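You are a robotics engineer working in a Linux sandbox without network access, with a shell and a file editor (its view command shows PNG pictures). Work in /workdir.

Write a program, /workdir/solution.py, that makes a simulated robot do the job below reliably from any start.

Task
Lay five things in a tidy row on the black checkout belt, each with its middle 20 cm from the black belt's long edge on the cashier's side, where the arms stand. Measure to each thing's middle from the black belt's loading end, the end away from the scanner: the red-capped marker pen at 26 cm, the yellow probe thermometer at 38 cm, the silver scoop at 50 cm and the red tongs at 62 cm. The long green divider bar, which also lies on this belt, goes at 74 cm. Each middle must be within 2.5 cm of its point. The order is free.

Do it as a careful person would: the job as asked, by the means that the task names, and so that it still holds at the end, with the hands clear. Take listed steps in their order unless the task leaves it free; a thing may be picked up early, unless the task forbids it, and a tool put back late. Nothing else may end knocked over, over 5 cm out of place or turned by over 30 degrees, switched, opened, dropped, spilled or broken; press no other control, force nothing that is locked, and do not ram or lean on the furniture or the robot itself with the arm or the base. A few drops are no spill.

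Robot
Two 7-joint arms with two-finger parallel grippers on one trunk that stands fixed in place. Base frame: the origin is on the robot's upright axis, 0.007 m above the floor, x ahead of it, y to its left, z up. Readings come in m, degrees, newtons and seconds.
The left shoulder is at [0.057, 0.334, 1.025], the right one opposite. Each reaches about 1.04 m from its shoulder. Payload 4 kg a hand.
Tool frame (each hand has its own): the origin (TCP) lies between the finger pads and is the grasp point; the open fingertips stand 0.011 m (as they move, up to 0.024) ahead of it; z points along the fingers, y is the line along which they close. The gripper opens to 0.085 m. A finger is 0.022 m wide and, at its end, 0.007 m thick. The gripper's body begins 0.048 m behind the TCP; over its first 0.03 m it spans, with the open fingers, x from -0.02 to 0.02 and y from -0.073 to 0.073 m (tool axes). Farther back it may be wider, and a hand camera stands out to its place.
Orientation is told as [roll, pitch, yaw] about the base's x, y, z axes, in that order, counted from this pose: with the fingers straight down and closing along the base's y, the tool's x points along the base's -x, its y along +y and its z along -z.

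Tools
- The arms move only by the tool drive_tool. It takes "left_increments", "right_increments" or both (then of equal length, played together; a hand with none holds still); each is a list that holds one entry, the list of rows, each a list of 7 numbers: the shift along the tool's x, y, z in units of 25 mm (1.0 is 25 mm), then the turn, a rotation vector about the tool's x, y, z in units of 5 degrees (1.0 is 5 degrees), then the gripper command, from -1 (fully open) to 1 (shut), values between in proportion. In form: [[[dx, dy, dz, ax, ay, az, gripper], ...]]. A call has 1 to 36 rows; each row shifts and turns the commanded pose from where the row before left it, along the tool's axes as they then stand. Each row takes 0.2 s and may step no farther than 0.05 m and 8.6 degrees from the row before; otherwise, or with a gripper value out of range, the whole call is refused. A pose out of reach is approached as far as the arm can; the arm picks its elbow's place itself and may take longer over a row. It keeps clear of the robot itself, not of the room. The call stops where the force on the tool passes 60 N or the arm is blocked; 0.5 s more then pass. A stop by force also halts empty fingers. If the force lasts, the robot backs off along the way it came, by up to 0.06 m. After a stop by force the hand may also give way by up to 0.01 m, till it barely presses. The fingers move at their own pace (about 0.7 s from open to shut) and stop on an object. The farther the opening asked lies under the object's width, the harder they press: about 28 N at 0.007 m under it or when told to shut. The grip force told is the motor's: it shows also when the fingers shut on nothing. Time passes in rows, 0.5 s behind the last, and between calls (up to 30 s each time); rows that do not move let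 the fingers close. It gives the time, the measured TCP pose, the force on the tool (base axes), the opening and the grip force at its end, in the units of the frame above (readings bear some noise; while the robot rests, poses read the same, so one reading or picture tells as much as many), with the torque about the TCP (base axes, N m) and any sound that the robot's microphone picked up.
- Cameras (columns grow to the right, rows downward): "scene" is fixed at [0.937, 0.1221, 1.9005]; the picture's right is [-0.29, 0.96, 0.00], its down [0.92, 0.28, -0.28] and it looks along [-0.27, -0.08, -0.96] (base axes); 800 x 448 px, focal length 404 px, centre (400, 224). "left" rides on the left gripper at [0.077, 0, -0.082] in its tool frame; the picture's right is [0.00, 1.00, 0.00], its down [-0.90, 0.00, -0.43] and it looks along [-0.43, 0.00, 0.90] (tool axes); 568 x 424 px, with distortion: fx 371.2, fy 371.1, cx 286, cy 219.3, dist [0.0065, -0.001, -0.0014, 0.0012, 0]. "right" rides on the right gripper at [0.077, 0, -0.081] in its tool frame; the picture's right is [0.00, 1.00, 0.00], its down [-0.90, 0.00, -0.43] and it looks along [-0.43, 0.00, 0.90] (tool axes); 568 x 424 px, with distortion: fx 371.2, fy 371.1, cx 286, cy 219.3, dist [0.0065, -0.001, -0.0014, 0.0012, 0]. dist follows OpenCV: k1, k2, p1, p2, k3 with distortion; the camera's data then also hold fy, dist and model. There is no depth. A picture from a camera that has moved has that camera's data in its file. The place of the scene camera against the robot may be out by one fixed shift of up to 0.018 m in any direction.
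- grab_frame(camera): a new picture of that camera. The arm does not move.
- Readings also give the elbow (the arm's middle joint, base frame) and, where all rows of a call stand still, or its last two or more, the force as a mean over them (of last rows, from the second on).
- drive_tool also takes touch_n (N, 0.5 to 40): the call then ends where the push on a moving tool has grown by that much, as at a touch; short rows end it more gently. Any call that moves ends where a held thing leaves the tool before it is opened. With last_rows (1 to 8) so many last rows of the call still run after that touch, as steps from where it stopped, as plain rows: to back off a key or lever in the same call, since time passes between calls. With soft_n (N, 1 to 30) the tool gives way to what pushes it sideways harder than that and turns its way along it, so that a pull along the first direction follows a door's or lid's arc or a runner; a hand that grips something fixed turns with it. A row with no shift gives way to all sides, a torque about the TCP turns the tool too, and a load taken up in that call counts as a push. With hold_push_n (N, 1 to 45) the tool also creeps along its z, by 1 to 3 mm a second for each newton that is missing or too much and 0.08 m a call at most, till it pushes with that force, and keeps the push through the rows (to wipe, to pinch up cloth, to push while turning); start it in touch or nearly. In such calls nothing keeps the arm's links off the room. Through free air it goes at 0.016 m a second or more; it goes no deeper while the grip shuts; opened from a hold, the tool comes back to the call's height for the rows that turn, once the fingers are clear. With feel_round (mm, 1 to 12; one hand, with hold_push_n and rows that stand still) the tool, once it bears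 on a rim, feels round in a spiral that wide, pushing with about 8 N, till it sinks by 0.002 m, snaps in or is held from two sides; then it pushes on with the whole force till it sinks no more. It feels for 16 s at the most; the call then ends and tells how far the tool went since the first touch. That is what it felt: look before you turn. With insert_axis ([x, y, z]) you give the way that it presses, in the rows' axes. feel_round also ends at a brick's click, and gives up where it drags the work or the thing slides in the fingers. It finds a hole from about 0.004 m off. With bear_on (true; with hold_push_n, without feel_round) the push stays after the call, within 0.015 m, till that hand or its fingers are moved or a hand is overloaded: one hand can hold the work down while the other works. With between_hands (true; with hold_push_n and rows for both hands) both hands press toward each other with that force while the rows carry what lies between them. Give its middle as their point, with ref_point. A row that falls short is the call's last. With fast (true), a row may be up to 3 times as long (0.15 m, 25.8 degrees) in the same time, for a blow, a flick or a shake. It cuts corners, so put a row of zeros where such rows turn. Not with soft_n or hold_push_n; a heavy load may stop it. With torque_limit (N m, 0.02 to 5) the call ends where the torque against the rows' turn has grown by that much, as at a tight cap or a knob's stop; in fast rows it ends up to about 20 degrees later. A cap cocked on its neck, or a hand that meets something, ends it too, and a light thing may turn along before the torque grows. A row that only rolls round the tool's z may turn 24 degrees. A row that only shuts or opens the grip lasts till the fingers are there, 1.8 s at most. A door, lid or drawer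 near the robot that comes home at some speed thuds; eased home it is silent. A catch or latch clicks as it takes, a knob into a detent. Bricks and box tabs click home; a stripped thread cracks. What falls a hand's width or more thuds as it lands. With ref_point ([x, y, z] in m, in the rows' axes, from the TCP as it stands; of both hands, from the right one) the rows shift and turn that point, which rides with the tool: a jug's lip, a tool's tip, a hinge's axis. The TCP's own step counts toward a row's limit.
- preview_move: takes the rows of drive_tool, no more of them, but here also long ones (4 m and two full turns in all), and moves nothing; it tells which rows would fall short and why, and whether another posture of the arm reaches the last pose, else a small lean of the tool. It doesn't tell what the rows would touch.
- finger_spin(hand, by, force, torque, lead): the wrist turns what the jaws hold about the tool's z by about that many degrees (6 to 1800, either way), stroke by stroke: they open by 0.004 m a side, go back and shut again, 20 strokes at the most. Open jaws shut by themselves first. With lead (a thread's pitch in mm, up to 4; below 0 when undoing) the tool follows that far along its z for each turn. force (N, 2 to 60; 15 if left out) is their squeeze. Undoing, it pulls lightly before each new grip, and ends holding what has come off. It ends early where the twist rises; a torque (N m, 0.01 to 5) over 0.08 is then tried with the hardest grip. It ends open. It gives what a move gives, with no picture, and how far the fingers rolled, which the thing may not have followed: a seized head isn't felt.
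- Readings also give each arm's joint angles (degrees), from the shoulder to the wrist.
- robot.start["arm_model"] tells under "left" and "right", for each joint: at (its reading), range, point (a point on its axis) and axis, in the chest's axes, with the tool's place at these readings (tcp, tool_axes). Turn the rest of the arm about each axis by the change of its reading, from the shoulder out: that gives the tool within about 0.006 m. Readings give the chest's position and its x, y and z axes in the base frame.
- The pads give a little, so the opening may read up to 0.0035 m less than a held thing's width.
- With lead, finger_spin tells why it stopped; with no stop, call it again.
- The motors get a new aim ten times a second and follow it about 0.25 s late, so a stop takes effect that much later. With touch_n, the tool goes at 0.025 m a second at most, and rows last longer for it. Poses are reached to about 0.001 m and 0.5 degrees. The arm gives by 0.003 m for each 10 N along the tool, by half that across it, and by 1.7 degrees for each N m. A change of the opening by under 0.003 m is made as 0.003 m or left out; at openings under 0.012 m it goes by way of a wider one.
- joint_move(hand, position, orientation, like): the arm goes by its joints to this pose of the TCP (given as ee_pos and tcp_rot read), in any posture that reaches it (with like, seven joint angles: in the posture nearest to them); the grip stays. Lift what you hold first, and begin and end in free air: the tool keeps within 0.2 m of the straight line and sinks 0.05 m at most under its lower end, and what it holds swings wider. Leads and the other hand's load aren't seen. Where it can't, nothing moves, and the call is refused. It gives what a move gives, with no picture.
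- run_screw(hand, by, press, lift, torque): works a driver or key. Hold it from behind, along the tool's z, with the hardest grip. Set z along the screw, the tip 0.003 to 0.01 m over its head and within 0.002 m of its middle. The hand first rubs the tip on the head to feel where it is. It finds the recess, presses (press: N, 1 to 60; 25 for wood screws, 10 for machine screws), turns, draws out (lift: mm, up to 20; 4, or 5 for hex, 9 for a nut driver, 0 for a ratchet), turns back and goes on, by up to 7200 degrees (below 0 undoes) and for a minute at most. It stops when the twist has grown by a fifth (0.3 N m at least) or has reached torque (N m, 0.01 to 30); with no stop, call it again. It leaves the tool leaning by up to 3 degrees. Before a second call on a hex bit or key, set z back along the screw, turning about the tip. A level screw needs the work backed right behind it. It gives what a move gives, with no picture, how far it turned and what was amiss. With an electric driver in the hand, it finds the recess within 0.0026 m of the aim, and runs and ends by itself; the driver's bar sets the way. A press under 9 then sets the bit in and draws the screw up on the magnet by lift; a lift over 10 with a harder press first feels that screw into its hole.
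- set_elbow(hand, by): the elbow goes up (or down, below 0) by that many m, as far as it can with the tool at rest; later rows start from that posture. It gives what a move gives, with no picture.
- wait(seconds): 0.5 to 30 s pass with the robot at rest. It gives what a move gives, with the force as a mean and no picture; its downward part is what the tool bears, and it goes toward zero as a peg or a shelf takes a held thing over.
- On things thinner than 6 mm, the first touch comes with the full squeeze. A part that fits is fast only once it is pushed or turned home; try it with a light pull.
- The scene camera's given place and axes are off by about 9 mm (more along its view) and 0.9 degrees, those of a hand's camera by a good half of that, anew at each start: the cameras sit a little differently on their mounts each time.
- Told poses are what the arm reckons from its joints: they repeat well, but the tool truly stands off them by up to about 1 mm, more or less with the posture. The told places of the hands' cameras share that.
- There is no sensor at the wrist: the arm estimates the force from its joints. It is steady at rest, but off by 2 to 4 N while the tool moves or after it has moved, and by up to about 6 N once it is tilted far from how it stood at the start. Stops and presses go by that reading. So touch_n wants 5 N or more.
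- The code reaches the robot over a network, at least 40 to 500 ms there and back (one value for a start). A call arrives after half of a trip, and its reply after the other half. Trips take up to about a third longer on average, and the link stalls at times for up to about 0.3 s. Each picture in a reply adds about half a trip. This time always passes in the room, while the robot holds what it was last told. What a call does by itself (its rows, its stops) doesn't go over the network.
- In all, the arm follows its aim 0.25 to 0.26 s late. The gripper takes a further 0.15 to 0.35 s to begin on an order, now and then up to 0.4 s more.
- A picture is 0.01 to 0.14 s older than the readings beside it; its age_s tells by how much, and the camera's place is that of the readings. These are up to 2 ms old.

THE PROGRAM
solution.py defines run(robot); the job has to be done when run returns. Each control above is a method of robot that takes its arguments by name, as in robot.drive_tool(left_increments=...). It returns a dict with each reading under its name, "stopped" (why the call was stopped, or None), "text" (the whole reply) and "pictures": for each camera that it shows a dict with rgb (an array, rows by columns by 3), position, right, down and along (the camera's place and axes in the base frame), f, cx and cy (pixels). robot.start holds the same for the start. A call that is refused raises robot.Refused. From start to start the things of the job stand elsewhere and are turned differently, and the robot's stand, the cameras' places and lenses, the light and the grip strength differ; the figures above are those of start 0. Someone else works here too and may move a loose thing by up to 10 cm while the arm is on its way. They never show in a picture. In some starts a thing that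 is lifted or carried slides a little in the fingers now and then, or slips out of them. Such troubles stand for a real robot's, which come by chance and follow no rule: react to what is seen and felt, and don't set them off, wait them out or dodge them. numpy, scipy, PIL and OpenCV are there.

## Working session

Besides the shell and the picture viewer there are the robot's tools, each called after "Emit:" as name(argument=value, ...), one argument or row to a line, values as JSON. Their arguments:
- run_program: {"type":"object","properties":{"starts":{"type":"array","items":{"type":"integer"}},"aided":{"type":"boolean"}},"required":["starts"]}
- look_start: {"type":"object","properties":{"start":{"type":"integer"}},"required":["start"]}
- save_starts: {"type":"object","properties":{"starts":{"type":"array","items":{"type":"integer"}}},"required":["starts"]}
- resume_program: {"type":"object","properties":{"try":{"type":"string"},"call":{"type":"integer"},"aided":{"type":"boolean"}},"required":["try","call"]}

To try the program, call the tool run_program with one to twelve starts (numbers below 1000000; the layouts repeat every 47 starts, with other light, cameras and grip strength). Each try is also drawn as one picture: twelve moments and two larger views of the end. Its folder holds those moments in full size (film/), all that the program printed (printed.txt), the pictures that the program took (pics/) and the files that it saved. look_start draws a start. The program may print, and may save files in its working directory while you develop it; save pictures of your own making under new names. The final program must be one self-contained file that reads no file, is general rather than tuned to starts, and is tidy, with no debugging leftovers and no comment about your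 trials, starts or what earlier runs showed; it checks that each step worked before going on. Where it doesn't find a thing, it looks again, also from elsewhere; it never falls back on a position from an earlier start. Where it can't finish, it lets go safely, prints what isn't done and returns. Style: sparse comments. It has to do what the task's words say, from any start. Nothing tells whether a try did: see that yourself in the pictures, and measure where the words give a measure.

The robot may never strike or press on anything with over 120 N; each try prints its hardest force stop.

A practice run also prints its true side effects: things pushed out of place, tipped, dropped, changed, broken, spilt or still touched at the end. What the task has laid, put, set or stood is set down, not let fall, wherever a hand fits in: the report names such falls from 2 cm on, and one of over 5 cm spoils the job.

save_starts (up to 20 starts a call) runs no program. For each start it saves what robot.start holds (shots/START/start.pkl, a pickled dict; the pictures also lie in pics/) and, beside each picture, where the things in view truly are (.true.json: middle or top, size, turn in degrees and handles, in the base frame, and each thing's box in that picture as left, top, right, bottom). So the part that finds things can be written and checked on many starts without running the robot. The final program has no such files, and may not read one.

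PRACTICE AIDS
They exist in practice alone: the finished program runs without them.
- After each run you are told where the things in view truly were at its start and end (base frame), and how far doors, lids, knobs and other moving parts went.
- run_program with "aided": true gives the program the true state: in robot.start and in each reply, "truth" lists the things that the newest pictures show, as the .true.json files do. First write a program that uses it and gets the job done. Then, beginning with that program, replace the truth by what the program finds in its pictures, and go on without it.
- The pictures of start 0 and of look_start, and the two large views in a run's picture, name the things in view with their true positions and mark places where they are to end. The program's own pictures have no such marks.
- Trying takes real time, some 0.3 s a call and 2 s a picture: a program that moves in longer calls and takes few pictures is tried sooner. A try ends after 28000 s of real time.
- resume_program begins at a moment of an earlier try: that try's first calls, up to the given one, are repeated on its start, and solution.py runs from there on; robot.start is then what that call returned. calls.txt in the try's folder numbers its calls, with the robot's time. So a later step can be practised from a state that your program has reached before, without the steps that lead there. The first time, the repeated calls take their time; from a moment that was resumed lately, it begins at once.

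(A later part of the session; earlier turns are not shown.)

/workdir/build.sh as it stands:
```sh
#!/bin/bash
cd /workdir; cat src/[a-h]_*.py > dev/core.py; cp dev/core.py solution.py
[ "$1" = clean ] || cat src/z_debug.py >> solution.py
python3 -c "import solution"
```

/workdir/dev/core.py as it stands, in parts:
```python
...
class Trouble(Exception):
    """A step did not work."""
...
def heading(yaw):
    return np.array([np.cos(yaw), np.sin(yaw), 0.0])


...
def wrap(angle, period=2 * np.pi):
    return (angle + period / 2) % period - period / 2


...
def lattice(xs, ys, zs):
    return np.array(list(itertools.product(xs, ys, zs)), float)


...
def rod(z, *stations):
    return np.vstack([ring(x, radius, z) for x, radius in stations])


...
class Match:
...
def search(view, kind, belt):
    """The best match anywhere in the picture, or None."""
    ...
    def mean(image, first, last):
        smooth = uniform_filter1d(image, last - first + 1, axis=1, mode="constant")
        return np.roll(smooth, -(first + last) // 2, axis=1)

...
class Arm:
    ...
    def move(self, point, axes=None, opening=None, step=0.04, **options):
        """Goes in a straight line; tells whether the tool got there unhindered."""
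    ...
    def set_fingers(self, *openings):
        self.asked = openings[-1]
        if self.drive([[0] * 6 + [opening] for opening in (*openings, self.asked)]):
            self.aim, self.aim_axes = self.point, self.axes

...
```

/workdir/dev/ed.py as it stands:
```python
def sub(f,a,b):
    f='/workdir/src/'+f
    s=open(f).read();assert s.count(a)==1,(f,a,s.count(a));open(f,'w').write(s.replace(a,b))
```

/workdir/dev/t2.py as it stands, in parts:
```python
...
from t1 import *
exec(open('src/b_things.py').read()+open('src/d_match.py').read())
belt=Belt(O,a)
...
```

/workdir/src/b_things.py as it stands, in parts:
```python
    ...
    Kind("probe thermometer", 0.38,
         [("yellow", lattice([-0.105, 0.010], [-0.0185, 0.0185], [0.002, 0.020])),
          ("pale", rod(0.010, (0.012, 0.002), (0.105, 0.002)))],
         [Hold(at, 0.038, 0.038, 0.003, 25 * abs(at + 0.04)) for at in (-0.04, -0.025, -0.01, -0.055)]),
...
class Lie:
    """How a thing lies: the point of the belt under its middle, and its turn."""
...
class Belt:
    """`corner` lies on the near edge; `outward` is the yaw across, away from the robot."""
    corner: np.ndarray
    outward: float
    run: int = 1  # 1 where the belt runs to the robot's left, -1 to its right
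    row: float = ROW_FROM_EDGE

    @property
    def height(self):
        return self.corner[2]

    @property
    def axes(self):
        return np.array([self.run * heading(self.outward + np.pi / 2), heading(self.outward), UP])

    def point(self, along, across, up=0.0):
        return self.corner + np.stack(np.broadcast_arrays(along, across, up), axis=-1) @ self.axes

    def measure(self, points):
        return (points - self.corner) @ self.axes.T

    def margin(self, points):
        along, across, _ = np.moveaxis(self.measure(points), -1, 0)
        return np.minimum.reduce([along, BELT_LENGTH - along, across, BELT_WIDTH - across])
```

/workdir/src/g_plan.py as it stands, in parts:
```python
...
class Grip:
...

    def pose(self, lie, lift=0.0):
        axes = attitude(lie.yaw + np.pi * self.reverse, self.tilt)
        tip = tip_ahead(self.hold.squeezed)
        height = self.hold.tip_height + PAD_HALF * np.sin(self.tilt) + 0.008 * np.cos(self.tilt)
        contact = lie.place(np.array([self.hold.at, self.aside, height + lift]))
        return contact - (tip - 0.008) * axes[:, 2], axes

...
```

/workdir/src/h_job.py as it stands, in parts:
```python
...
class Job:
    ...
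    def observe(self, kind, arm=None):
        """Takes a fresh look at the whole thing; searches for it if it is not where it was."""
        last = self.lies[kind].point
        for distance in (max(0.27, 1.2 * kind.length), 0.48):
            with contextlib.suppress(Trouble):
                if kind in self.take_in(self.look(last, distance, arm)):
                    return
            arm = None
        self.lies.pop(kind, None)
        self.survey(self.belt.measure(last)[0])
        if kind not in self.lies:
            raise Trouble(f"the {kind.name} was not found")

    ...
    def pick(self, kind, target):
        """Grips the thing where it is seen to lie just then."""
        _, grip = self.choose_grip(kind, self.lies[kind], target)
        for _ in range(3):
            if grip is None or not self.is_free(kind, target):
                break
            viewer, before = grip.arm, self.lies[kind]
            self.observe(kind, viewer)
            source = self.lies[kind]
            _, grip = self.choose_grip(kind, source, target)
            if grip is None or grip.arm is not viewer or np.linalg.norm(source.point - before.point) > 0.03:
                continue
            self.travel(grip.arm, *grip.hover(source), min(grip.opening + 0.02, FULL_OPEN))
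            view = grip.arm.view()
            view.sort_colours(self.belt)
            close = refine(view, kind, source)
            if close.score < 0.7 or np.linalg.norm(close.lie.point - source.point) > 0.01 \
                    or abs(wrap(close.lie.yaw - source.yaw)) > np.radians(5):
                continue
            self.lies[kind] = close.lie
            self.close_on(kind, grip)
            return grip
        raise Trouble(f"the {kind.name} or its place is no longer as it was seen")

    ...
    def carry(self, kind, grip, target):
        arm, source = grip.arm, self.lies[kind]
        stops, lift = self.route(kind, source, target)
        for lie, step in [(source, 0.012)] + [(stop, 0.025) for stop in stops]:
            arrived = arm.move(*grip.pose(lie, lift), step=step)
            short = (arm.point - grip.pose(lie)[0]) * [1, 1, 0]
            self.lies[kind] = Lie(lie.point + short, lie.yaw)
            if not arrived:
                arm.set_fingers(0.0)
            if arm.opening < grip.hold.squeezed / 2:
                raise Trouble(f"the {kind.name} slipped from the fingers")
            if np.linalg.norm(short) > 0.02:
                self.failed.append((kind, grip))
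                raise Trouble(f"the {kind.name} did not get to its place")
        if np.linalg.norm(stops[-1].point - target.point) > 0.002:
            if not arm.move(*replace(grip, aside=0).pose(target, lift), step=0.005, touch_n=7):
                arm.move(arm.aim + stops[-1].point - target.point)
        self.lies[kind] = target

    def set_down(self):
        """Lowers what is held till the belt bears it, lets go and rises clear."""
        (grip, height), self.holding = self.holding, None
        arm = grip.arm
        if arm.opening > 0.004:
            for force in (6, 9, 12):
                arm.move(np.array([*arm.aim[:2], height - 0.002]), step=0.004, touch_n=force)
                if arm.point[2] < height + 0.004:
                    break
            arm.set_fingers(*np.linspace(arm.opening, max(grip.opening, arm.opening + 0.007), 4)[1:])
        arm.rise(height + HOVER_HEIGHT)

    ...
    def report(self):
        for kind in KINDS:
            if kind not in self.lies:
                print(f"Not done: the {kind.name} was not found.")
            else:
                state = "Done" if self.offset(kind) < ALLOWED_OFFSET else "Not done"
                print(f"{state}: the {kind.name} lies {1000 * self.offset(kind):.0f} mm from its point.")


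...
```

View /workdir/runs/009_start26/film.png

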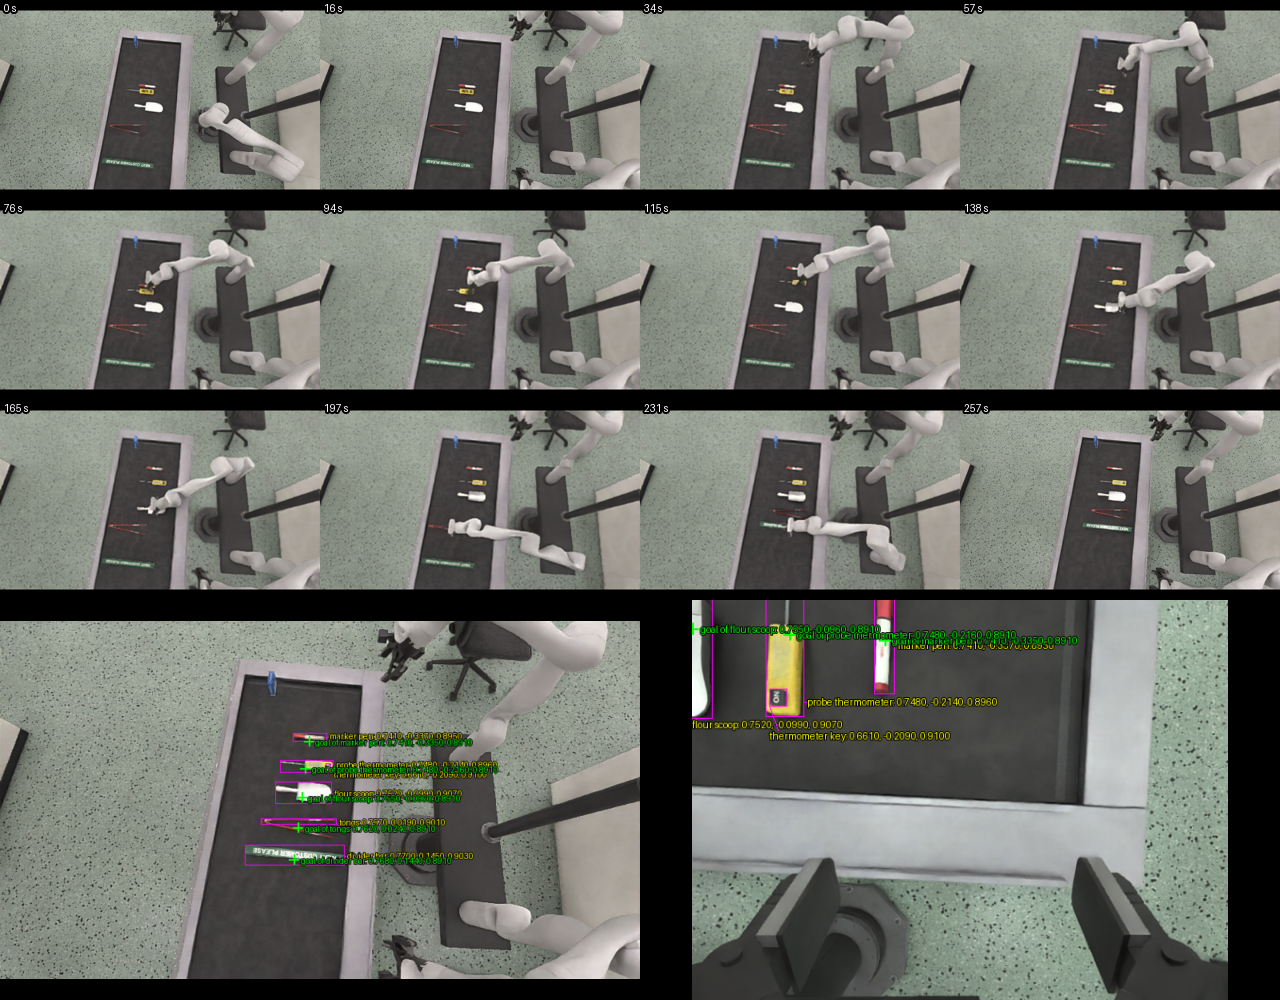

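```bash
cd /workdir && grep -n -B8 -A10 "held thing left" runs/009_start44/trace.txt | cut -c1-300; grep -n "NEXT\|TRUE" runs/009_start27/trace.txt | cut -c1-200
```

```text
76-  76.4 VIEW 8 left
77-  76.4 refine 8 marker pen 0.96 0.99 [0.587 0.639 0.883] 49.0 ERR 0.2 0.5 0.0
78-  78.7    #30 drive left [0.5826, 0.6351, 0.9611] [0.1, 24.8, -131.0] F [-0.4, -0.6, -0.8] w 0.0373 q [-20  29   8  89   8  39 -28] el 1.391   
79-  81.4    #31 drive left [0.5825, 0.6347, 0.9115] [0.1, 24.8, -131.0] F [1.4, 1.3, -0.5] w 0.0373 q [-20  33   9  93   9  31 -29] el 1.3771 7  
80-  83.0    #32 drive left [0.5825, 0.6347, 0.9116] [0.4, 25.2, -130.8] F [1.5, 1.7, 1.2] w 0.0167 q [-20  33   9  94   9  30 -30] el 1.3779   
81-  83.0 route 1 0.03
82-  84.9    #33 drive left [0.5828, 0.6346, 0.9415] [0.4, 25.2, -130.8] F [-0.7, 0.4, -2.0] w 0.0167 q [-21  30   7  91  10  35 -30] el 1.3871   
83-  84.9       TRUE marker pen [0.588, 0.639, 0.922] 49.0 0
84:  87.9    #34 drive left [0.7085, 0.4068, 0.9404] [-0.2, 25.1, -130.7] F [-0.5, 1.5, 0.4] w 0.0 q [ 10  41  14  73  13  52 -56] el 1.3421  stopped in row 13 (left hand): the held thing left the tool; the commanded pose is now the measured one 
85-  87.9       TRUE marker pen [0.698, 0.438, 0.892] 49.0 0
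86-  88.9    #35 drive left [0.7084, 0.4068, 0.9404] [-0.1, 25.1, -130.7] F [0.0, 1.3, 0.4] w 0.0 q [ 10  41  14  73  13  51 -56] el 1.3421   
87-  90.4    #36 drive left [0.7082, 0.4065, 0.9632] [-0.1, 25.1, -130.7] F [-0.6, 1.4, 0.6] w 0.0 q [  9  40  14  71  12  55 -55] el 1.3481   
88-  92.2    #37 drive left [0.6807, 0.3771, 1.0512] [-0.1, 20.3, -130.6] F [1.8, 1.3, -0.4] w 0.0848 q [  9  35  12  61   9  72 -52] el 1.3702   
89-  92.2 VIEW 9 left
90-  92.2 refine 9 marker pen 0.97 1.00 [0.698 0.438 0.883] 48.5 ERR 0.0 0.6 -0.5
91-  92.2 grip marker pen 0.00 ('left', 0.0, 0.002, 25, 0.01, 0) 0.0s
92-  92.2 NEXT ('marker pen', array([0.26, 0.2 , 0.  ])) 0.0s
93-  92.2 grip marker pen 0.00 ('left', 0.0, 0.002, 25, 0.01, 0) 0.0s
94-  94.1    #39 drive left [0.6651, 0.404, 1.0507] [0.2, 20.0, -130.5] F [-1.0, -0.8, -1.5] w 0.0848 q [  7  32  12  66   9  69 -49] el 1.3809   
--
122- 117.4 grip probe thermometer 0.00 ('left', -0.04, 0.003, 25, 0.01, 0) 0.0s
123- 119.6    #55 drive left [0.5528, 0.6964, 0.9596] [0.0, 25.2, -130.4] F [0.6, 1.8, -0.1] w 0.0788 q [-25  30  13  89   0  37 -14] el 1.388   
124- 119.6 VIEW 14 left
125- 119.6 refine 14 probe thermometer 0.99 0.95 [0.582 0.731 0.883] 49.5 ERR -5.0 -0.6 0.5
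126- 122.0    #57 drive left [0.552, 0.6954, 0.9601] [0.0, 25.3, -130.4] F [0.2, 1.9, -0.7] w 0.0575 q [-25  30  13  89   0  37 -14] el 1.3891   
127- 124.6    #58 drive left [0.5516, 0.6946, 0.9114] [0.0, 25.2, -130.3] F [-1.0, 0.6, -0.3] w 0.0575 q [-25  33  13  93  -1  30 -15] el 1.375 7  
128- 126.5    #59 drive left [0.5513, 0.695, 0.9114] [-0.1, 25.2, -130.4] F [-0.8, -0.9, 1.4] w 0.0381 q [-25  33  13  93  -1  30 -15] el 1.375   
129- 126.5 route 1 0.03
130: 128.1    #60 drive left [0.5517, 0.6955, 0.9413] [0.0, 25.2, -130.3] F [0.2, 0.3, -0.5] w 0.0273 q [-26  31  11  91   1  34 -16] el 1.384  stopped in row 6 (left hand): the held thing left the tool; the commanded pose is now the measured one 
131- 128.1       TRUE probe thermometer [0.587, 0.734, 0.893] 48.0 0
132- 129.1    #61 drive left [0.5517, 0.6955, 0.9414] [0.0, 25.2, -130.4] F [0.2, 0.2, -0.6] w 0.0 q [-26  31  11  91   1  34 -16] el 1.384   
133- 130.6    #62 drive left [0.5522, 0.6956, 0.9635] [0.0, 25.2, -130.4] F [-0.7, 1.2, -0.9] w 0.0 q [-26  30  11  89   1  38 -16] el 1.3899   
134- 132.4    #63 drive left [0.5489, 0.6962, 1.0508] [0.0, 20.0, -130.4] F [0.9, -0.2, 0.8] w 0.0853 q [-28  28  10  72   0  61 -13] el 1.3949   
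135- 132.4 VIEW 15 left
136- 132.4 refine 15 probe thermometer 0.97 1.00 [0.586 0.732 0.883] 48.0 ERR -1.9 -0.2 0.0
137- 132.4 grip probe thermometer 0.00 ('left', -0.04, 0.003, 25, 0.01, 0) 0.0s
138- 132.4 NEXT ('probe thermometer', array([0.38, 0.2 , 0.  ])) 0.0s
139- 132.4 grip probe thermometer 0.00 ('left', -0.04, 0.003, 25, 0.01, 0) 0.0s
140- 134.3    #65 drive left [0.5534, 0.6984, 1.0503] [-0.1, 20.0, -130.4] F [-1.2, -0.3, 1.0] w 0.0853 q [-28  29  10  71   0  61 -13] el 1.3931   
63:  59.2 NEXT ('marker pen', array([0.26, 0.2 , 0.  ])) 0.0s
77:  76.4       TRUE marker pen [0.772, -0.162, 0.892] 3.0 2
80:  78.3       TRUE marker pen [0.773, -0.162, 0.922] 3.0 2
82:  80.8       TRUE marker pen [0.788, -0.295, 0.921] 3.0 2
84:  83.6       TRUE marker pen [0.788, -0.296, 0.892] 3.0 2
86:  85.7       TRUE marker pen [0.788, -0.296, 0.892] 3.0 0
92:  89.5 NEXT ('probe thermometer', array([0.38, 0.2 , 0.  ])) 0.0s
106: 103.0       TRUE probe thermometer [0.816, -0.095, 0.924] 4.0 0
108: 105.1       TRUE probe thermometer [0.784, -0.175, 0.923] 3.0 0
110: 107.5       TRUE probe thermometer [0.784, -0.174, 0.893] 3.0 0
118: 113.8 NEXT ('scoop', array([0.5, 0.2, 0. ])) 0.0s
134: 133.3       TRUE flour scoop [0.954, 0.038, 0.934] 3.0 0
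136: 136.4       TRUE flour scoop [0.771, -0.054, 0.934] 4.0 0
138: 138.9       TRUE flour scoop [0.772, -0.054, 0.904] 4.0 0
146: 144.8 NEXT ('tongs', array([0.627, 0.2  , 0.   ])) 0.4s
159: 158.2       TRUE tongs [0.844, 0.224, 0.898] 177.0 1
162: 160.0       TRUE tongs [0.844, 0.225, 0.927] 177.0 1
164: 162.7       TRUE tongs [0.756, 0.075, 0.928] 176.0 1
166: 165.2       TRUE tongs [0.756, 0.074, 0.898] 176.0 1
168: 168.1       TRUE tongs [0.755, 0.061, 0.898] -180.0 0
177: 174.0 NEXT ('divider bar', array([0.74, 0.2 , 0.  ])) 0.0s
192: 188.3       TRUE divider bar [0.796, 0.278, 0.93] 4.0 0
194: 190.4       TRUE divider bar [0.77, 0.186, 0.931] 3.0 0
196: 192.0       TRUE divider bar [0.755, 0.185, 0.931] 3.0 0
198: 194.3       TRUE divider bar [0.755, 0.185, 0.9] 3.0 0
206: 201.4 NEXT None 0.0s
221: 210.7 NEXT ('tongs', array([0.627, 0.2  , 0.   ])) 0.0s
236: 227.7       TRUE tongs [0.755, 0.076, 0.898] 174.0 0
239: 229.6       TRUE tongs [0.756, 0.076, 0.927] 173.0 0
241: 231.1       TRUE tongs [0.76, 0.074, 0.927] 176.0 0
243: 233.6       TRUE tongs [0.761, 0.074, 0.898] 176.0 0
245: 236.7       TRUE tongs [0.759, 0.058, 0.898] -178.0 0
252: 240.6 NEXT None 0.0s
266: 250.1 NEXT None 0.0s
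```

```bash
cd /workdir && sed -n 146,266p runs/009_start27/trace.txt | grep "tongs\|VIEW" | cut -c1-200; grep -h "refine.*tongs" runs/009*/trace.txt | awk '{print $5,$6,$(NF-2),$(NF-1),$NF}' | sort -k2 | column -c 200
```

```text
 144.8 NEXT ('tongs', array([0.627, 0.2  , 0.   ])) 0.4s
 144.8 grip tongs 3.55 ('left', 0.05, 0.003, 35, 0.0035, -0.001) 0.2s
 148.8 VIEW 15 left
 148.8 refine 15 tongs 0.93 1.00 [0.846 0.223 0.882] 3.9 ERR 3.3 -2.6 -0.1
 148.8 grip tongs 3.25 ('left', 0.05, 0.003, 35, 0.0035, 0) 0.2s
 151.8 VIEW 16 left
 151.8 refine 16 tongs 0.95 0.55 [0.853 0.224 0.882] 3.4 ERR 10.1 -1.8 -0.6
 158.2       TRUE tongs [0.844, 0.224, 0.898] 177.0 1
 160.0       TRUE tongs [0.844, 0.225, 0.927] 177.0 1
 162.7       TRUE tongs [0.756, 0.075, 0.928] 176.0 1
 165.2       TRUE tongs [0.756, 0.074, 0.898] 176.0 1
 168.1       TRUE tongs [0.755, 0.061, 0.898] -180.0 0
 174.0 VIEW 17 left
 174.0 refine 17 tongs 0.92 1.00 [0.759 0.074 0.882] 0.4 ERR 4.3 -2.0 0.4
 177.1 VIEW 18 left
 177.1 refine 18 tongs 0.87 0.86 [0.759 0.072 0.882] 0.4 ERR 3.5 -4.0 0.4
 180.3 VIEW 19 left
 201.4 VIEW 20 left
 201.4 refine 20 tongs 0.93 1.00 [0.759 0.073 0.882] 0.4 ERR 3.5 -3.2 0.4
 203.8 VIEW 21 left
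 203.8 refine 21 tongs 0.91 1.00 [0.759 0.073 0.882] 0.4 ERR 3.5 -3.2 0.4
 210.7 VIEW 22 right
 210.7 refine 22 tongs 0.91 1.00 [0.754 0.078 0.882] -0.1 ERR -0.5 1.9 -0.1
 210.7 grip tongs 0.00 ('left', 0.01, 0.003, 25, 0.01, 0) 0.0s
 210.7 NEXT ('tongs', array([0.627, 0.2  , 0.   ])) 0.0s
 210.7 grip tongs 0.00 ('left', 0.01, 0.003, 25, 0.01, 0) 0.0s
 217.9 VIEW 23 left
 217.9 refine 23 tongs 0.93 1.00 [0.758 0.074 0.882] 0.4 ERR 3.5 -2.1 0.4
 217.9 grip tongs 0.00 ('left', 0.01, 0.003, 25, 0.01, 0) 0.0s
 220.6 VIEW 24 left
 220.6 refine 24 tongs 0.88 0.72 [0.76  0.074 0.882] 0.4 ERR 5.5 -2.0 0.4
 227.7       TRUE tongs [0.755, 0.076, 0.898] 174.0 0
 229.6       TRUE tongs [0.756, 0.076, 0.927] 173.0 0
 231.1       TRUE tongs [0.76, 0.074, 0.927] 176.0 0
 233.6       TRUE tongs [0.761, 0.074, 0.898] 176.0 0
 236.7       TRUE tongs [0.759, 0.058, 0.898] -178.0 0
 240.6 VIEW 25 left
 240.6 refine 25 tongs 0.92 1.00 [0.763 0.071 0.882] 2.4 ERR 4.2 -2.2 0.4
 243.2 VIEW 26 left
 243.2 refine 26 tongs 0.92 1.00 [0.763 0.07  0.882] 2.4 ERR 4.2 -3.4 0.4
 250.1 VIEW 27 right
 250.1 refine 27 tongs 0.91 1.00 [0.759 0.076 0.882] 1.9 ERR 0.1 2.6 -0.1bash: column: command not found
```

```bash
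cd /workdir && cat > dev/st.py <<'E'
import glob,re,sys,numpy as np,collections
np.set_printoptions(precision=1,suppress=True)
D=collections.defaultdict(list)
for f in glob.glob('runs/*/trace.txt'):
    if int(f[5:8])<int(sys.argv[1]): continue
    z=None;after=False
    for l in open(f):
        m=re.search(r'#\d+ \w+ \w+ \[([^\]]*)\]',l)
        if m: z=float(m[1].split(',')[2])
        if 'BELT' in l: after=True
        m=re.search(r'refine \d+ (.*) (\d\.\d\d) (\d\.\d\d) \[.*ERR (\S+) (\S+) (\S+)',l)
        if m and after:
            t='close' if z<0.99 else 'far' if float(m[3])>.85 else 'part'
            D[m[1],t].append([float(m[i]) for i in (4,5,6)]+[100*float(m[2]),100*float(m[3])])
for k in sorted(D):
    a=np.array(D[k]);print(k,len(a),'mean',a.mean(0),'sd',a.std(0)[:3],'max',np.abs(a).max(0)[:3],'min',a.min(0)[3:])
E
python3 dev/st.py 8
```

```text
('divider bar', 'close') 13 mean [ -0.4  -0.4  -0.  100.   48.8] sd [2.3 1.  0.5] max [5.4 2.  1.5] min [100.  46.]
('divider bar', 'far') 41 mean [ 0.1 -0.2 -0.1 98.5 99.7] sd [2.  1.9 0.6] max [5.4 4.  1.5] min [95. 89.]
('divider bar', 'part') 7 mean [ 2.5 -2.4  0.2 99.1 64.9] sd [2.3 1.  0.3] max [4.6 4.2 0.5] min [98. 53.]
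('marker pen', 'close') 14 mean [ 0.4  1.2 -0.4 96.4 96.2] sd [1.5 0.7 0.4] max [2.8 2.5 1.3] min [95. 79.]
('marker pen', 'far') 55 mean [ 0.3  1.6 -0.4 96.4 99.8] sd [1.5 1.  0.4] max [3.4 4.1 1.3] min [93. 91.]
('probe thermometer', 'close') 14 mean [-3.4 -0.  -0.1 98.1 91.9] sd [1.5 0.6 0.3] max [5.3 1.3 0.8] min [96. 76.]
('probe thermometer', 'far') 69 mean [-1.9  0.3 -0.2 97.4 98.8] sd [2.  1.6 0.5] max [10.5  7.2  1.3] min [95. 86.]
('probe thermometer', 'part') 11 mean [-2.6  0.1 -0.3 98.7 77.6] sd [2.7 1.7 0.8] max [8.5 4.1 1.5] min [98. 72.]
('scoop', 'close') 16 mean [ 0.7  1.2 -0.5 98.6 80.2] sd [3.1 1.3 0.8] max [7.5 2.9 2.9] min [97. 51.]
('scoop', 'far') 94 mean [ 0.   1.2 -0.6 97.4 99.1] sd [2.4 2.  0.8] max [6.  6.7 3. ] min [93. 86.]
('scoop', 'part') 4 mean [-0.8 -0.9  0.8 97.2 72.2] sd [2.6 0.8 2.6] max [4.7 1.7 3.5] min [96. 64.]
('tongs', 'close') 14 mean [ 1.2 -0.6  0.  88.5 66.9] sd [3.2 0.8 0.4] max [10.1  2.1  1. ] min [84. 55.]
('tongs', 'far') 74 mean [ 1.1 -0.4  0.  91.9 98.8] sd [2.3 1.8 0.5] max [6.9 4.  1.5] min [87. 86.]
('tongs', 'part') 5 mean [ 0.4 -0.1  0.3 91.  63.4] sd [2.4 1.2 0.5] max [4.5 2.2 1. ] min [82. 58.]
```

```bash
cd /workdir && cat > /tmp/e1.py <<'E'
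import sys; sys.path.insert(0,'/workdir/dev')
from ed import sub
sub('b_things.py','''lattice([-0.105, 0.010], [-0.0185''','''lattice([-0.106, 0.007], [-0.0185''')
sub('b_things.py','''rod(0.010, (0.012, 0.002)''','''rod(0.010, (0.010, 0.002)''')
sub('h_job.py','''            if close.score < 0.7 or np.linalg.norm(close.lie.point - source.point) > 0.01 \\
                    or abs(wrap(close.lie.yaw - source.yaw)) > np.radians(5):
                continue
            self.lies[kind] = close.lie
''','''            moved = close.lie.point - source.point
            if close.score < 0.7 or np.linalg.norm(moved) > 0.012 \\
                    or abs(wrap(close.lie.yaw - source.yaw)) > np.radians(5):
                continue
            # From so near, the thing's ends may be hidden: only the sideways place counts.
            sideways = heading(source.yaw + np.pi / 2)
            self.lies[kind] = Lie(source.point + (moved @ sideways) * sideways, close.lie.yaw)
''')
sub('h_job.py','''        if arm.opening > 0.004:
            for force in (6, 9, 12):
                arm.move(np.array([*arm.aim[:2], height - 0.002]), step=0.004, touch_n=force)
                if arm.point[2] < height + 0.004:
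                    break
            arm.set_fingers(*np.linspace(arm.opening, max(grip.opening, arm.opening + 0.007), 4)[1:])
''','''        if arm.opening > 0.001:
            for force in (6, 9, 12) if grip.holds else (6,):
                arm.move(np.array([*arm.aim[:2], height - 0.002]), step=0.004, touch_n=force)
                if arm.point[2] < height + 0.004:
                    break
            wide = max(grip.opening, arm.opening + 0.007) if grip.holds else arm.opening + 0.014
            arm.set_fingers(*np.linspace(arm.opening, wide, 4)[1:])
''')
sub('h_job.py','''            if arm.opening < grip.hold.squeezed / 2:
''','''            if not grip.holds:
''')
sub('g_plan.py','''    def pose(self, lie, lift=0.0):''','''    @property
    def holds(self):
        return self.arm.opening > self.hold.squeezed / 2

    def pose(self, lie, lift=0.0):''')
sub('h_job.py','''                print(f"Not done: the {kind.name} was not found.")''','''                print(f"Not done: {kind.name} not found.")''')
sub('h_job.py','''print(f"{state}: the {kind.name} lies {1000''','''print(f"{state}: {kind.name} {1000''')
sub('h_job.py','''raise Trouble(f"the {kind.name} was not found")''','''raise Trouble(f"no picture shows the {kind.name}")''')
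sub('h_job.py','''raise Trouble(f"the {kind.name} or its place is no longer as it was seen")''','''raise Trouble(f"things have moved since the plan for the {kind.name} was made")''')
E
python3 /tmp/e1.py && ./build.sh && ls dev
```

```text
core.py
ed.py
ev.py
explib.py
fing.py
fing2.py
lay.py
lay2.py
m0.png
m12.png
m6.png
o.png
sheet.py
show.py
st.py
t1.py
t2.py
```

Emit:
run_program(
  starts=[101,102,103,104,105,106,107,108,109,110,112,113],
  aided=true,
)

```text
start 101: the program ran to its end; ended at 234 s after 112 calls; force stops 0; side effects: none; picture: runs/010_start101/film.png
truly, at the start (base frame, m): marker pen middle [0.655, -0.093, 0.89], turned -5.0 degrees; lane six belt top [0.85, 0.256, 0.881], turned -95.0 degrees; probe thermometer middle [0.684, 0.026, 0.891], turned -5.0 degrees; flour scoop middle [0.804, 0.136, 0.901], turned -5.0 degrees; tongs middle [0.761, 0.223, 0.896], turned 175.0 degrees; divider bar middle [0.893, 0.342, 0.898], turned -5.0 degrees; thermometer key middle [0.597, 0.034, 0.904], slid to -0.0 (shut 0.0, open 0.004)
truly, at the end (base frame, m): marker pen middle [0.743, -0.298, 0.89], turned -5.0 degrees; lane six belt top [0.85, 0.256, 0.881], turned -95.0 degrees; probe thermometer middle [0.755, -0.177, 0.891], turned -5.0 degrees; flour scoop middle [0.768, -0.058, 0.901], turned -4.0 degrees; tongs middle [0.774, 0.055, 0.896], turned 174.0 degrees; divider bar middle [0.788, 0.18, 0.898], turned -5.0 degrees; thermometer key middle [0.668, -0.169, 0.905], slid to -0.0 (shut 0.0, open 0.004)
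truly, parts that move: thermometer key slides from 0 (shut) to 4 (open) mm: -0 at the start, -0 to -0 on the way, -0 at the end
Done: marker pen 5 mm from its point.
Done: probe thermometer 2 mm from its point.
Done: scoop 5 mm from its point.
Done: tongs 4 mm from its point.
Done: divider bar 2 mm from its point.

start 102: the program ran to its end; ended at 253 s after 106 calls; force stops 0; side effects: none; picture: runs/010_start102/film.png
truly, at the start (base frame, m): marker pen middle [0.858, -0.126, 0.886], turned 1.0 degrees; lane six belt top [0.833, 0.265, 0.877], turned -89.0 degrees; probe thermometer middle [0.821, -0.026, 0.887], turned 1.0 degrees; flour scoop middle [0.887, 0.155, 0.898], turned 1.0 degrees; tongs middle [0.75, 0.316, 0.892], turned -179.0 degrees; divider bar middle [0.778, 0.543, 0.894], turned 1.0 degrees
truly, at the end (base frame, m): marker pen middle [0.782, -0.296, 0.886], turned 1.0 degrees; lane six belt top [0.833, 0.265, 0.877], turned -89.0 degrees; probe thermometer middle [0.783, -0.174, 0.887], turned 1.0 degrees; flour scoop middle [0.78, -0.057, 0.898], turned 0.0 degrees; tongs middle [0.777, 0.057, 0.892], turned 180.0 degrees; divider bar middle [0.78, 0.185, 0.894], turned 0.0 degrees
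truly, parts that move: thermometer key slides from 0 (shut) to 4 (open) mm: -0 at the start, -0 to -0 on the way, -0 at the end
Done: marker pen 2 mm from its point.
Done: probe thermometer 2 mm from its point.
Done: scoop 3 mm from its point.
Done: tongs 4 mm from its point.
Done: divider bar 1 mm from its point.

start 103: the program ran to its end; ended at 249 s after 102 calls; force stops 0; side effects: none; picture: runs/010_start103/film.png
truly, at the start (base frame, m): marker pen middle [0.881, -0.138, 0.895], turned -5.0 degrees; lane six belt top [0.861, 0.166, 0.886], turned -95.0 degrees; probe thermometer middle [0.923, -0.04, 0.895], turned -5.0 degrees; flour scoop middle [0.709, 0.071, 0.906], turned -5.0 degrees; tongs middle [0.772, 0.255, 0.9], turned 175.0 degrees; divider bar middle [0.945, 0.338, 0.902], turned -5.0 degrees
truly, at the end (base frame, m): marker pen middle [0.757, -0.389, 0.895], turned -4.0 degrees; lane six belt top [0.861, 0.166, 0.886], turned -95.0 degrees; probe thermometer middle [0.77, -0.269, 0.895], turned -4.0 degrees; flour scoop middle [0.779, -0.149, 0.906], turned -4.0 degrees; tongs middle [0.785, -0.034, 0.901], turned 172.0 degrees; divider bar middle [0.8, 0.091, 0.902], turned -5.0 degrees; thermometer key middle [0.683, -0.262, 0.909], slid to -0.0 (shut 0.0, open 0.004)
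truly, parts that move: thermometer key slides from 0 (shut) to 4 (open) mm: -0 at the start, -0 to -0 on the way, -0 at the end
Done: marker pen 1 mm from its point.
Done: probe thermometer 2 mm from its point.
Done: scoop 0 mm from its point.
Done: tongs 3 mm from its point.
Done: divider bar 3 mm from its point.

start 104: the program ran to its end; ended at 245 s after 117 calls; force stops 0; side effects: none; picture: runs/010_start104/film.png
truly, at the start (base frame, m): marker pen middle [0.784, -0.173, 0.896], turned 2.0 degrees; lane six belt top [0.801, 0.212, 0.887], turned -88.0 degrees; probe thermometer middle [0.747, -0.016, 0.897], turned 2.0 degrees; flour scoop middle [0.776, 0.105, 0.908], turned 2.0 degrees; tongs middle [0.715, 0.196, 0.902], turned -178.0 degrees; divider bar middle [0.812, 0.38, 0.904], turned 2.0 degrees; thermometer key middle [0.66, -0.018, 0.911], slid to -0.0 (shut 0.0, open 0.004)
truly, at the end (base frame, m): marker pen middle [0.761, -0.351, 0.896], turned 2.0 degrees; lane six belt top [0.801, 0.212, 0.887], turned -88.0 degrees; probe thermometer middle [0.76, -0.229, 0.897], turned 2.0 degrees; flour scoop middle [0.757, -0.109, 0.908], turned 2.0 degrees; tongs middle [0.75, 0.005, 0.902], turned -179.0 degrees; divider bar middle [0.748, 0.132, 0.904], turned 2.0 degrees; thermometer key middle [0.673, -0.232, 0.911], slid to -0.0 (shut 0.0, open 0.004)
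truly, parts that move: thermometer key slides from 0 (shut) to 4 (open) mm: -0 at the start, -0 to -0 on the way, -0 at the end
Trying again: the tongs slipped from the fingers.
Done: marker pen 1 mm from its point.
Done: probe thermometer 2 mm from its point.
Done: scoop 2 mm from its point.
Done: tongs 2 mm from its point.
Done: divider bar 2 mm from its point.

start 105: the program ran to its end; ended at 235 s after 115 calls; force stops 0; side effects: none; picture: runs/010_start105/film.png
truly, at the start (base frame, m): marker pen middle [0.854, -0.113, 0.891], turned -2.0 degrees; lane six belt top [0.823, 0.272, 0.882], turned -92.0 degrees; probe thermometer middle [0.712, -0.003, 0.892], turned -2.0 degrees; flour scoop middle [0.844, 0.159, 0.903], turned -2.0 degrees; tongs middle [0.841, 0.251, 0.897], turned 178.0 degrees; divider bar middle [0.848, 0.61, 0.899], turned -2.0 degrees; thermometer key middle [0.626, 0.0, 0.906], slid to -0.0 (shut 0.0, open 0.004)
truly, at the end (base frame, m): marker pen middle [0.743, -0.287, 0.891], turned -3.0 degrees; lane six belt top [0.823, 0.272, 0.882], turned -92.0 degrees; probe thermometer middle [0.749, -0.167, 0.892], turned -3.0 degrees; flour scoop middle [0.756, -0.044, 0.903], turned -2.0 degrees; tongs middle [0.756, 0.068, 0.897], turned 178.0 degrees; divider bar middle [0.766, 0.195, 0.899], turned -2.0 degrees; thermometer key middle [0.662, -0.163, 0.906], slid to -0.0 (shut 0.0, open 0.004)
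truly, parts that move: thermometer key slides from 0 (shut) to 4 (open) mm: -0 at the start, -0 to -0 on the way, -0 at the end
Trying again: the divider bar slipped from the fingers.
Done: marker pen 1 mm from its point.
Done: probe thermometer 1 mm from its point.
Done: scoop 2 mm from its point.
Done: tongs 3 mm from its point.
Done: divider bar 3 mm from its point.

start 106: the program ran to its end; ended at 220 s after 113 calls; force stops 0; side effects: none; picture: runs/010_start106/film.png
truly, at the start (base frame, m): marker pen middle [0.699, -0.219, 0.888], turned -2.0 degrees; lane six belt top [0.815, 0.161, 0.879], turned -92.0 degrees; probe thermometer middle [0.834, -0.049, 0.889], turned -2.0 degrees; flour scoop middle [0.754, 0.043, 0.899], turned -2.0 degrees; tongs middle [0.877, 0.132, 0.894], turned 178.0 degrees; divider bar middle [0.759, 0.301, 0.896], turned -2.0 degrees
truly, at the end (base frame, m): marker pen middle [0.739, -0.397, 0.888], turned -2.0 degrees; lane six belt top [0.815, 0.161, 0.879], turned -92.0 degrees; probe thermometer middle [0.743, -0.276, 0.889], turned -2.0 degrees; flour scoop middle [0.748, -0.155, 0.899], turned -2.0 degrees; tongs middle [0.748, -0.044, 0.894], turned 177.0 degrees; divider bar middle [0.76, 0.084, 0.896], turned -2.0 degrees; thermometer key middle [0.656, -0.273, 0.903], slid to -0.0 (shut 0.0, open 0.004)
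truly, parts that move: thermometer key slides from 0 (shut) to 4 (open) mm: -0 at the start, -0 to -0 on the way, -0 at the end
Trying again: the divider bar slipped from the fingers.
Done: marker pen 2 mm from its point.
Done: probe thermometer 1 mm from its point.
Done: scoop 2 mm from its point.
Done: tongs 3 mm from its point.
Done: divider bar 1 mm from its point.

start 107: the program ran to its end; ended at 250 s after 133 calls; force stops 0; side effects: none; picture: runs/010_start107/film.png
truly, at the start (base frame, m): marker pen middle [0.817, -0.103, 0.894], turned 5.0 degrees; lane six belt top [0.838, 0.099, 0.885], turned -85.0 degrees; probe thermometer middle [0.904, -0.049, 0.895], turned 5.0 degrees; flour scoop middle [0.806, 0.042, 0.905], turned 5.0 degrees; tongs middle [0.713, 0.235, 0.9], turned -175.0 degrees; divider bar middle [0.829, 0.492, 0.902], turned 5.0 degrees
truly, at the end (base frame, m): marker pen middle [0.832, -0.464, 0.894], turned 5.0 degrees; lane six belt top [0.838, 0.099, 0.885], turned -85.0 degrees; probe thermometer middle [0.823, -0.344, 0.895], turned 5.0 degrees; flour scoop middle [0.813, -0.224, 0.905], turned 6.0 degrees; tongs middle [0.803, -0.109, 0.9], turned -174.0 degrees; divider bar middle [0.791, 0.014, 0.902], turned 5.0 degrees; thermometer key middle [0.736, -0.352, 0.909], slid to -0.0 (shut 0.0, open 0.004)
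truly, parts that move: thermometer key slides from 0 (shut) to 4 (open) mm: -0 at the start, -0 to -0 on the way, -0 at the end
Trying again: the probe thermometer slipped from the fingers.
Trying again: the tongs slipped from the fingers.
Trying again: the divider bar slipped from the fingers.
Done: marker pen 2 mm from its point.
Done: probe thermometer 3 mm from its point.
Done: scoop 5 mm from its point.
Done: tongs 9 mm from its point.
Done: divider bar 2 mm from its point.

start 108: the program ran to its end; ended at 283 s after 130 calls; force stops 0; side effects: none; picture: runs/010_start108/film.png
truly, at the start (base frame, m): marker pen middle [0.771, 0.022, 0.902], turned 1.0 degrees; lane six belt top [0.797, 0.251, 0.893], turned -89.0 degrees; probe thermometer middle [0.759, 0.103, 0.903], turned 1.0 degrees; flour scoop middle [0.66, 0.212, 0.913], turned 1.0 degrees; tongs middle [0.847, 0.306, 0.908], turned -179.0 degrees; divider bar middle [0.83, 0.462, 0.91], turned 1.0 degrees; thermometer key middle [0.672, 0.101, 0.917], slid to -0.0 (shut 0.0, open 0.004)
truly, at the end (base frame, m): marker pen middle [0.753, -0.311, 0.902], turned 1.0 degrees; lane six belt top [0.797, 0.251, 0.893], turned -89.0 degrees; probe thermometer middle [0.75, -0.189, 0.903], turned 1.0 degrees; flour scoop middle [0.747, -0.075, 0.914], turned 1.0 degrees; tongs middle [0.742, 0.042, 0.908], turned 179.0 degrees; divider bar middle [0.745, 0.17, 0.91], turned 1.0 degrees; thermometer key middle [0.663, -0.19, 0.917], slid to -0.0 (shut 0.0, open 0.004)
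truly, parts that move: thermometer key slides from 0 (shut) to 4 (open) mm: -0 at the start, -0 to -0 on the way, -0 at the end
Trying again: the scoop slipped from the fingers.
Trying again: the divider bar slipped from the fingers.
Done: marker pen 2 mm from its point.
Done: probe thermometer 0 mm from its point.
Done: scoop 4 mm from its point.
Done: tongs 5 mm from its point.
Done: divider bar 3 mm from its point.

start 109: the program ran to its end; ended at 271 s after 117 calls; force stops 0; side effects: none; picture: runs/010_start109/film.png
truly, at the start (base frame, m): marker pen middle [0.719, 0.004, 0.887], turned 3.0 degrees; lane six belt top [0.781, 0.343, 0.878], turned -87.0 degrees; probe thermometer middle [0.644, 0.103, 0.888], turned 3.0 degrees; flour scoop middle [0.64, 0.299, 0.899], turned 3.0 degrees; tongs middle [0.691, 0.419, 0.893], turned -177.0 degrees; divider bar middle [0.706, 0.741, 0.895], turned 3.0 degrees; thermometer key middle [0.558, 0.099, 0.902], slid to -0.0 (shut 0.0, open 0.004)
truly, at the end (base frame, m): marker pen middle [0.752, -0.22, 0.887], turned 3.0 degrees; lane six belt top [0.781, 0.343, 0.878], turned -87.0 degrees; probe thermometer middle [0.748, -0.099, 0.888], turned 3.0 degrees; flour scoop middle [0.74, 0.022, 0.899], turned 3.0 degrees; tongs middle [0.734, 0.132, 0.893], turned -178.0 degrees; divider bar middle [0.729, 0.261, 0.895], turned 3.0 degrees
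truly, parts that move: thermometer key slides from 0 (shut) to 4 (open) mm: -0 at the start, -0 to -0 on the way, -0 at the end
Trying again: the divider bar slipped from the fingers.
Done: marker pen 2 mm from its point.
Done: probe thermometer 1 mm from its point.
Done: scoop 3 mm from its point.
Done: tongs 3 mm from its point.
Done: divider bar 2 mm from its point.

start 110: the program ran to its end; ended at 281 s after 139 calls; force stops 0; side effects: none; picture: runs/010_start110/film.png
truly, at the start (base frame, m): marker pen middle [0.85, -0.139, 0.904], turned 4.0 degrees; lane six belt top [0.783, 0.355, 0.895], turned -86.0 degrees; probe thermometer middle [0.736, 0.01, 0.905], turned 4.0 degrees; flour scoop middle [0.84, 0.102, 0.915], turned 4.0 degrees; tongs middle [0.785, 0.313, 0.91], turned -176.0 degrees; divider bar middle [0.727, 0.484, 0.912], turned 4.0 degrees; thermometer key middle [0.649, 0.004, 0.918], slid to -0.0 (shut 0.0, open 0.004)
truly, at the end (base frame, m): marker pen middle [0.766, -0.207, 0.902], turned 4.0 degrees; lane six belt top [0.783, 0.355, 0.895], turned -86.0 degrees; probe thermometer middle [0.757, -0.088, 0.905], turned 4.0 degrees; flour scoop middle [0.749, 0.027, 0.916], turned 3.0 degrees; tongs middle [0.738, 0.143, 0.91], turned -176.0 degrees; divider bar middle [0.734, 0.27, 0.912], turned 3.0 degrees
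truly, parts that move: thermometer key slides from 0 (shut) to 4 (open) mm: -0 at the start, -0 to -0 on the way, -0 at the end
Trying again: the fingers did not close on the marker pen.
Trying again: the marker pen slipped from the fingers.
Trying again: the scoop slipped from the fingers.
Done: marker pen 1 mm from its point.
Done: probe thermometer 2 mm from its point.
Done: scoop 4 mm from its point.
Done: tongs 8 mm from its point.
Done: divider bar 1 mm from its point.

start 112: the program ran to its end; ended at 214 s after 100 calls; force stops 0; side effects: none; picture: runs/010_start112/film.png
truly, at the start (base frame, m): marker pen middle [0.947, -0.257, 0.903], turned 2.0 degrees; lane six belt top [0.814, 0.203, 0.894], turned -88.0 degrees; probe thermometer middle [0.924, -0.052, 0.903], turned 2.0 degrees; flour scoop middle [0.829, 0.065, 0.914], turned 2.0 degrees; tongs middle [0.802, 0.151, 0.908], turned -178.0 degrees; divider bar middle [0.784, 0.31, 0.91], turned 2.0 degrees
truly, at the end (base frame, m): marker pen middle [0.774, -0.36, 0.903], turned 2.0 degrees; lane six belt top [0.814, 0.203, 0.894], turned -88.0 degrees; probe thermometer middle [0.772, -0.239, 0.903], turned 2.0 degrees; flour scoop middle [0.77, -0.121, 0.914], turned 2.0 degrees; tongs middle [0.763, -0.006, 0.909], turned -179.0 degrees; divider bar middle [0.762, 0.121, 0.91], turned 1.0 degrees; thermometer key middle [0.685, -0.241, 0.917], slid to -0.0 (shut 0.0, open 0.004)
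truly, parts that move: thermometer key slides from 0 (shut) to 4 (open) mm: -0 at the start, -0 to -0 on the way, -0 at the end
Done: marker pen 1 mm from its point.
Done: probe thermometer 1 mm from its point.
Done: scoop 2 mm from its point.
Done: tongs 2 mm from its point.
Done: divider bar 3 mm from its point.

start 113: the program ran to its end; ended at 232 s after 101 calls; force stops 0; side effects: none; picture: runs/010_start113/film.png
truly, at the start (base frame, m): marker pen middle [0.631, -0.177, 0.901], turned -5.0 degrees; lane six belt top [0.842, 0.223, 0.892], turned -95.0 degrees; probe thermometer middle [0.693, -0.017, 0.902], turned -5.0 degrees; flour scoop middle [0.713, 0.062, 0.913], turned -5.0 degrees; tongs middle [0.884, 0.179, 0.907], turned 175.0 degrees; divider bar middle [0.834, 0.284, 0.909], turned -5.0 degrees; thermometer key middle [0.606, -0.009, 0.916], slid to -0.0 (shut 0.0, open 0.004)
truly, at the end (base frame, m): marker pen middle [0.737, -0.33, 0.901], turned -5.0 degrees; lane six belt top [0.842, 0.223, 0.892], turned -95.0 degrees; probe thermometer middle [0.748, -0.209, 0.902], turned -5.0 degrees; flour scoop middle [0.758, -0.09, 0.913], turned -4.0 degrees; tongs middle [0.764, 0.021, 0.907], turned 174.0 degrees; divider bar middle [0.781, 0.149, 0.909], turned -5.0 degrees; thermometer key middle [0.661, -0.202, 0.916], slid to -0.0 (shut 0.0, open 0.004)
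truly, parts that move: thermometer key slides from 0 (shut) to 4 (open) mm: -0 at the start, -0 to -0 on the way, -0 at the end
Done: marker pen 2 mm from its point.
Done: probe thermometer 0 mm from its point.
Done: scoop 1 mm from its point.
Done: tongs 4 mm from its point.
Done: divider bar 3 mm from its point.
```

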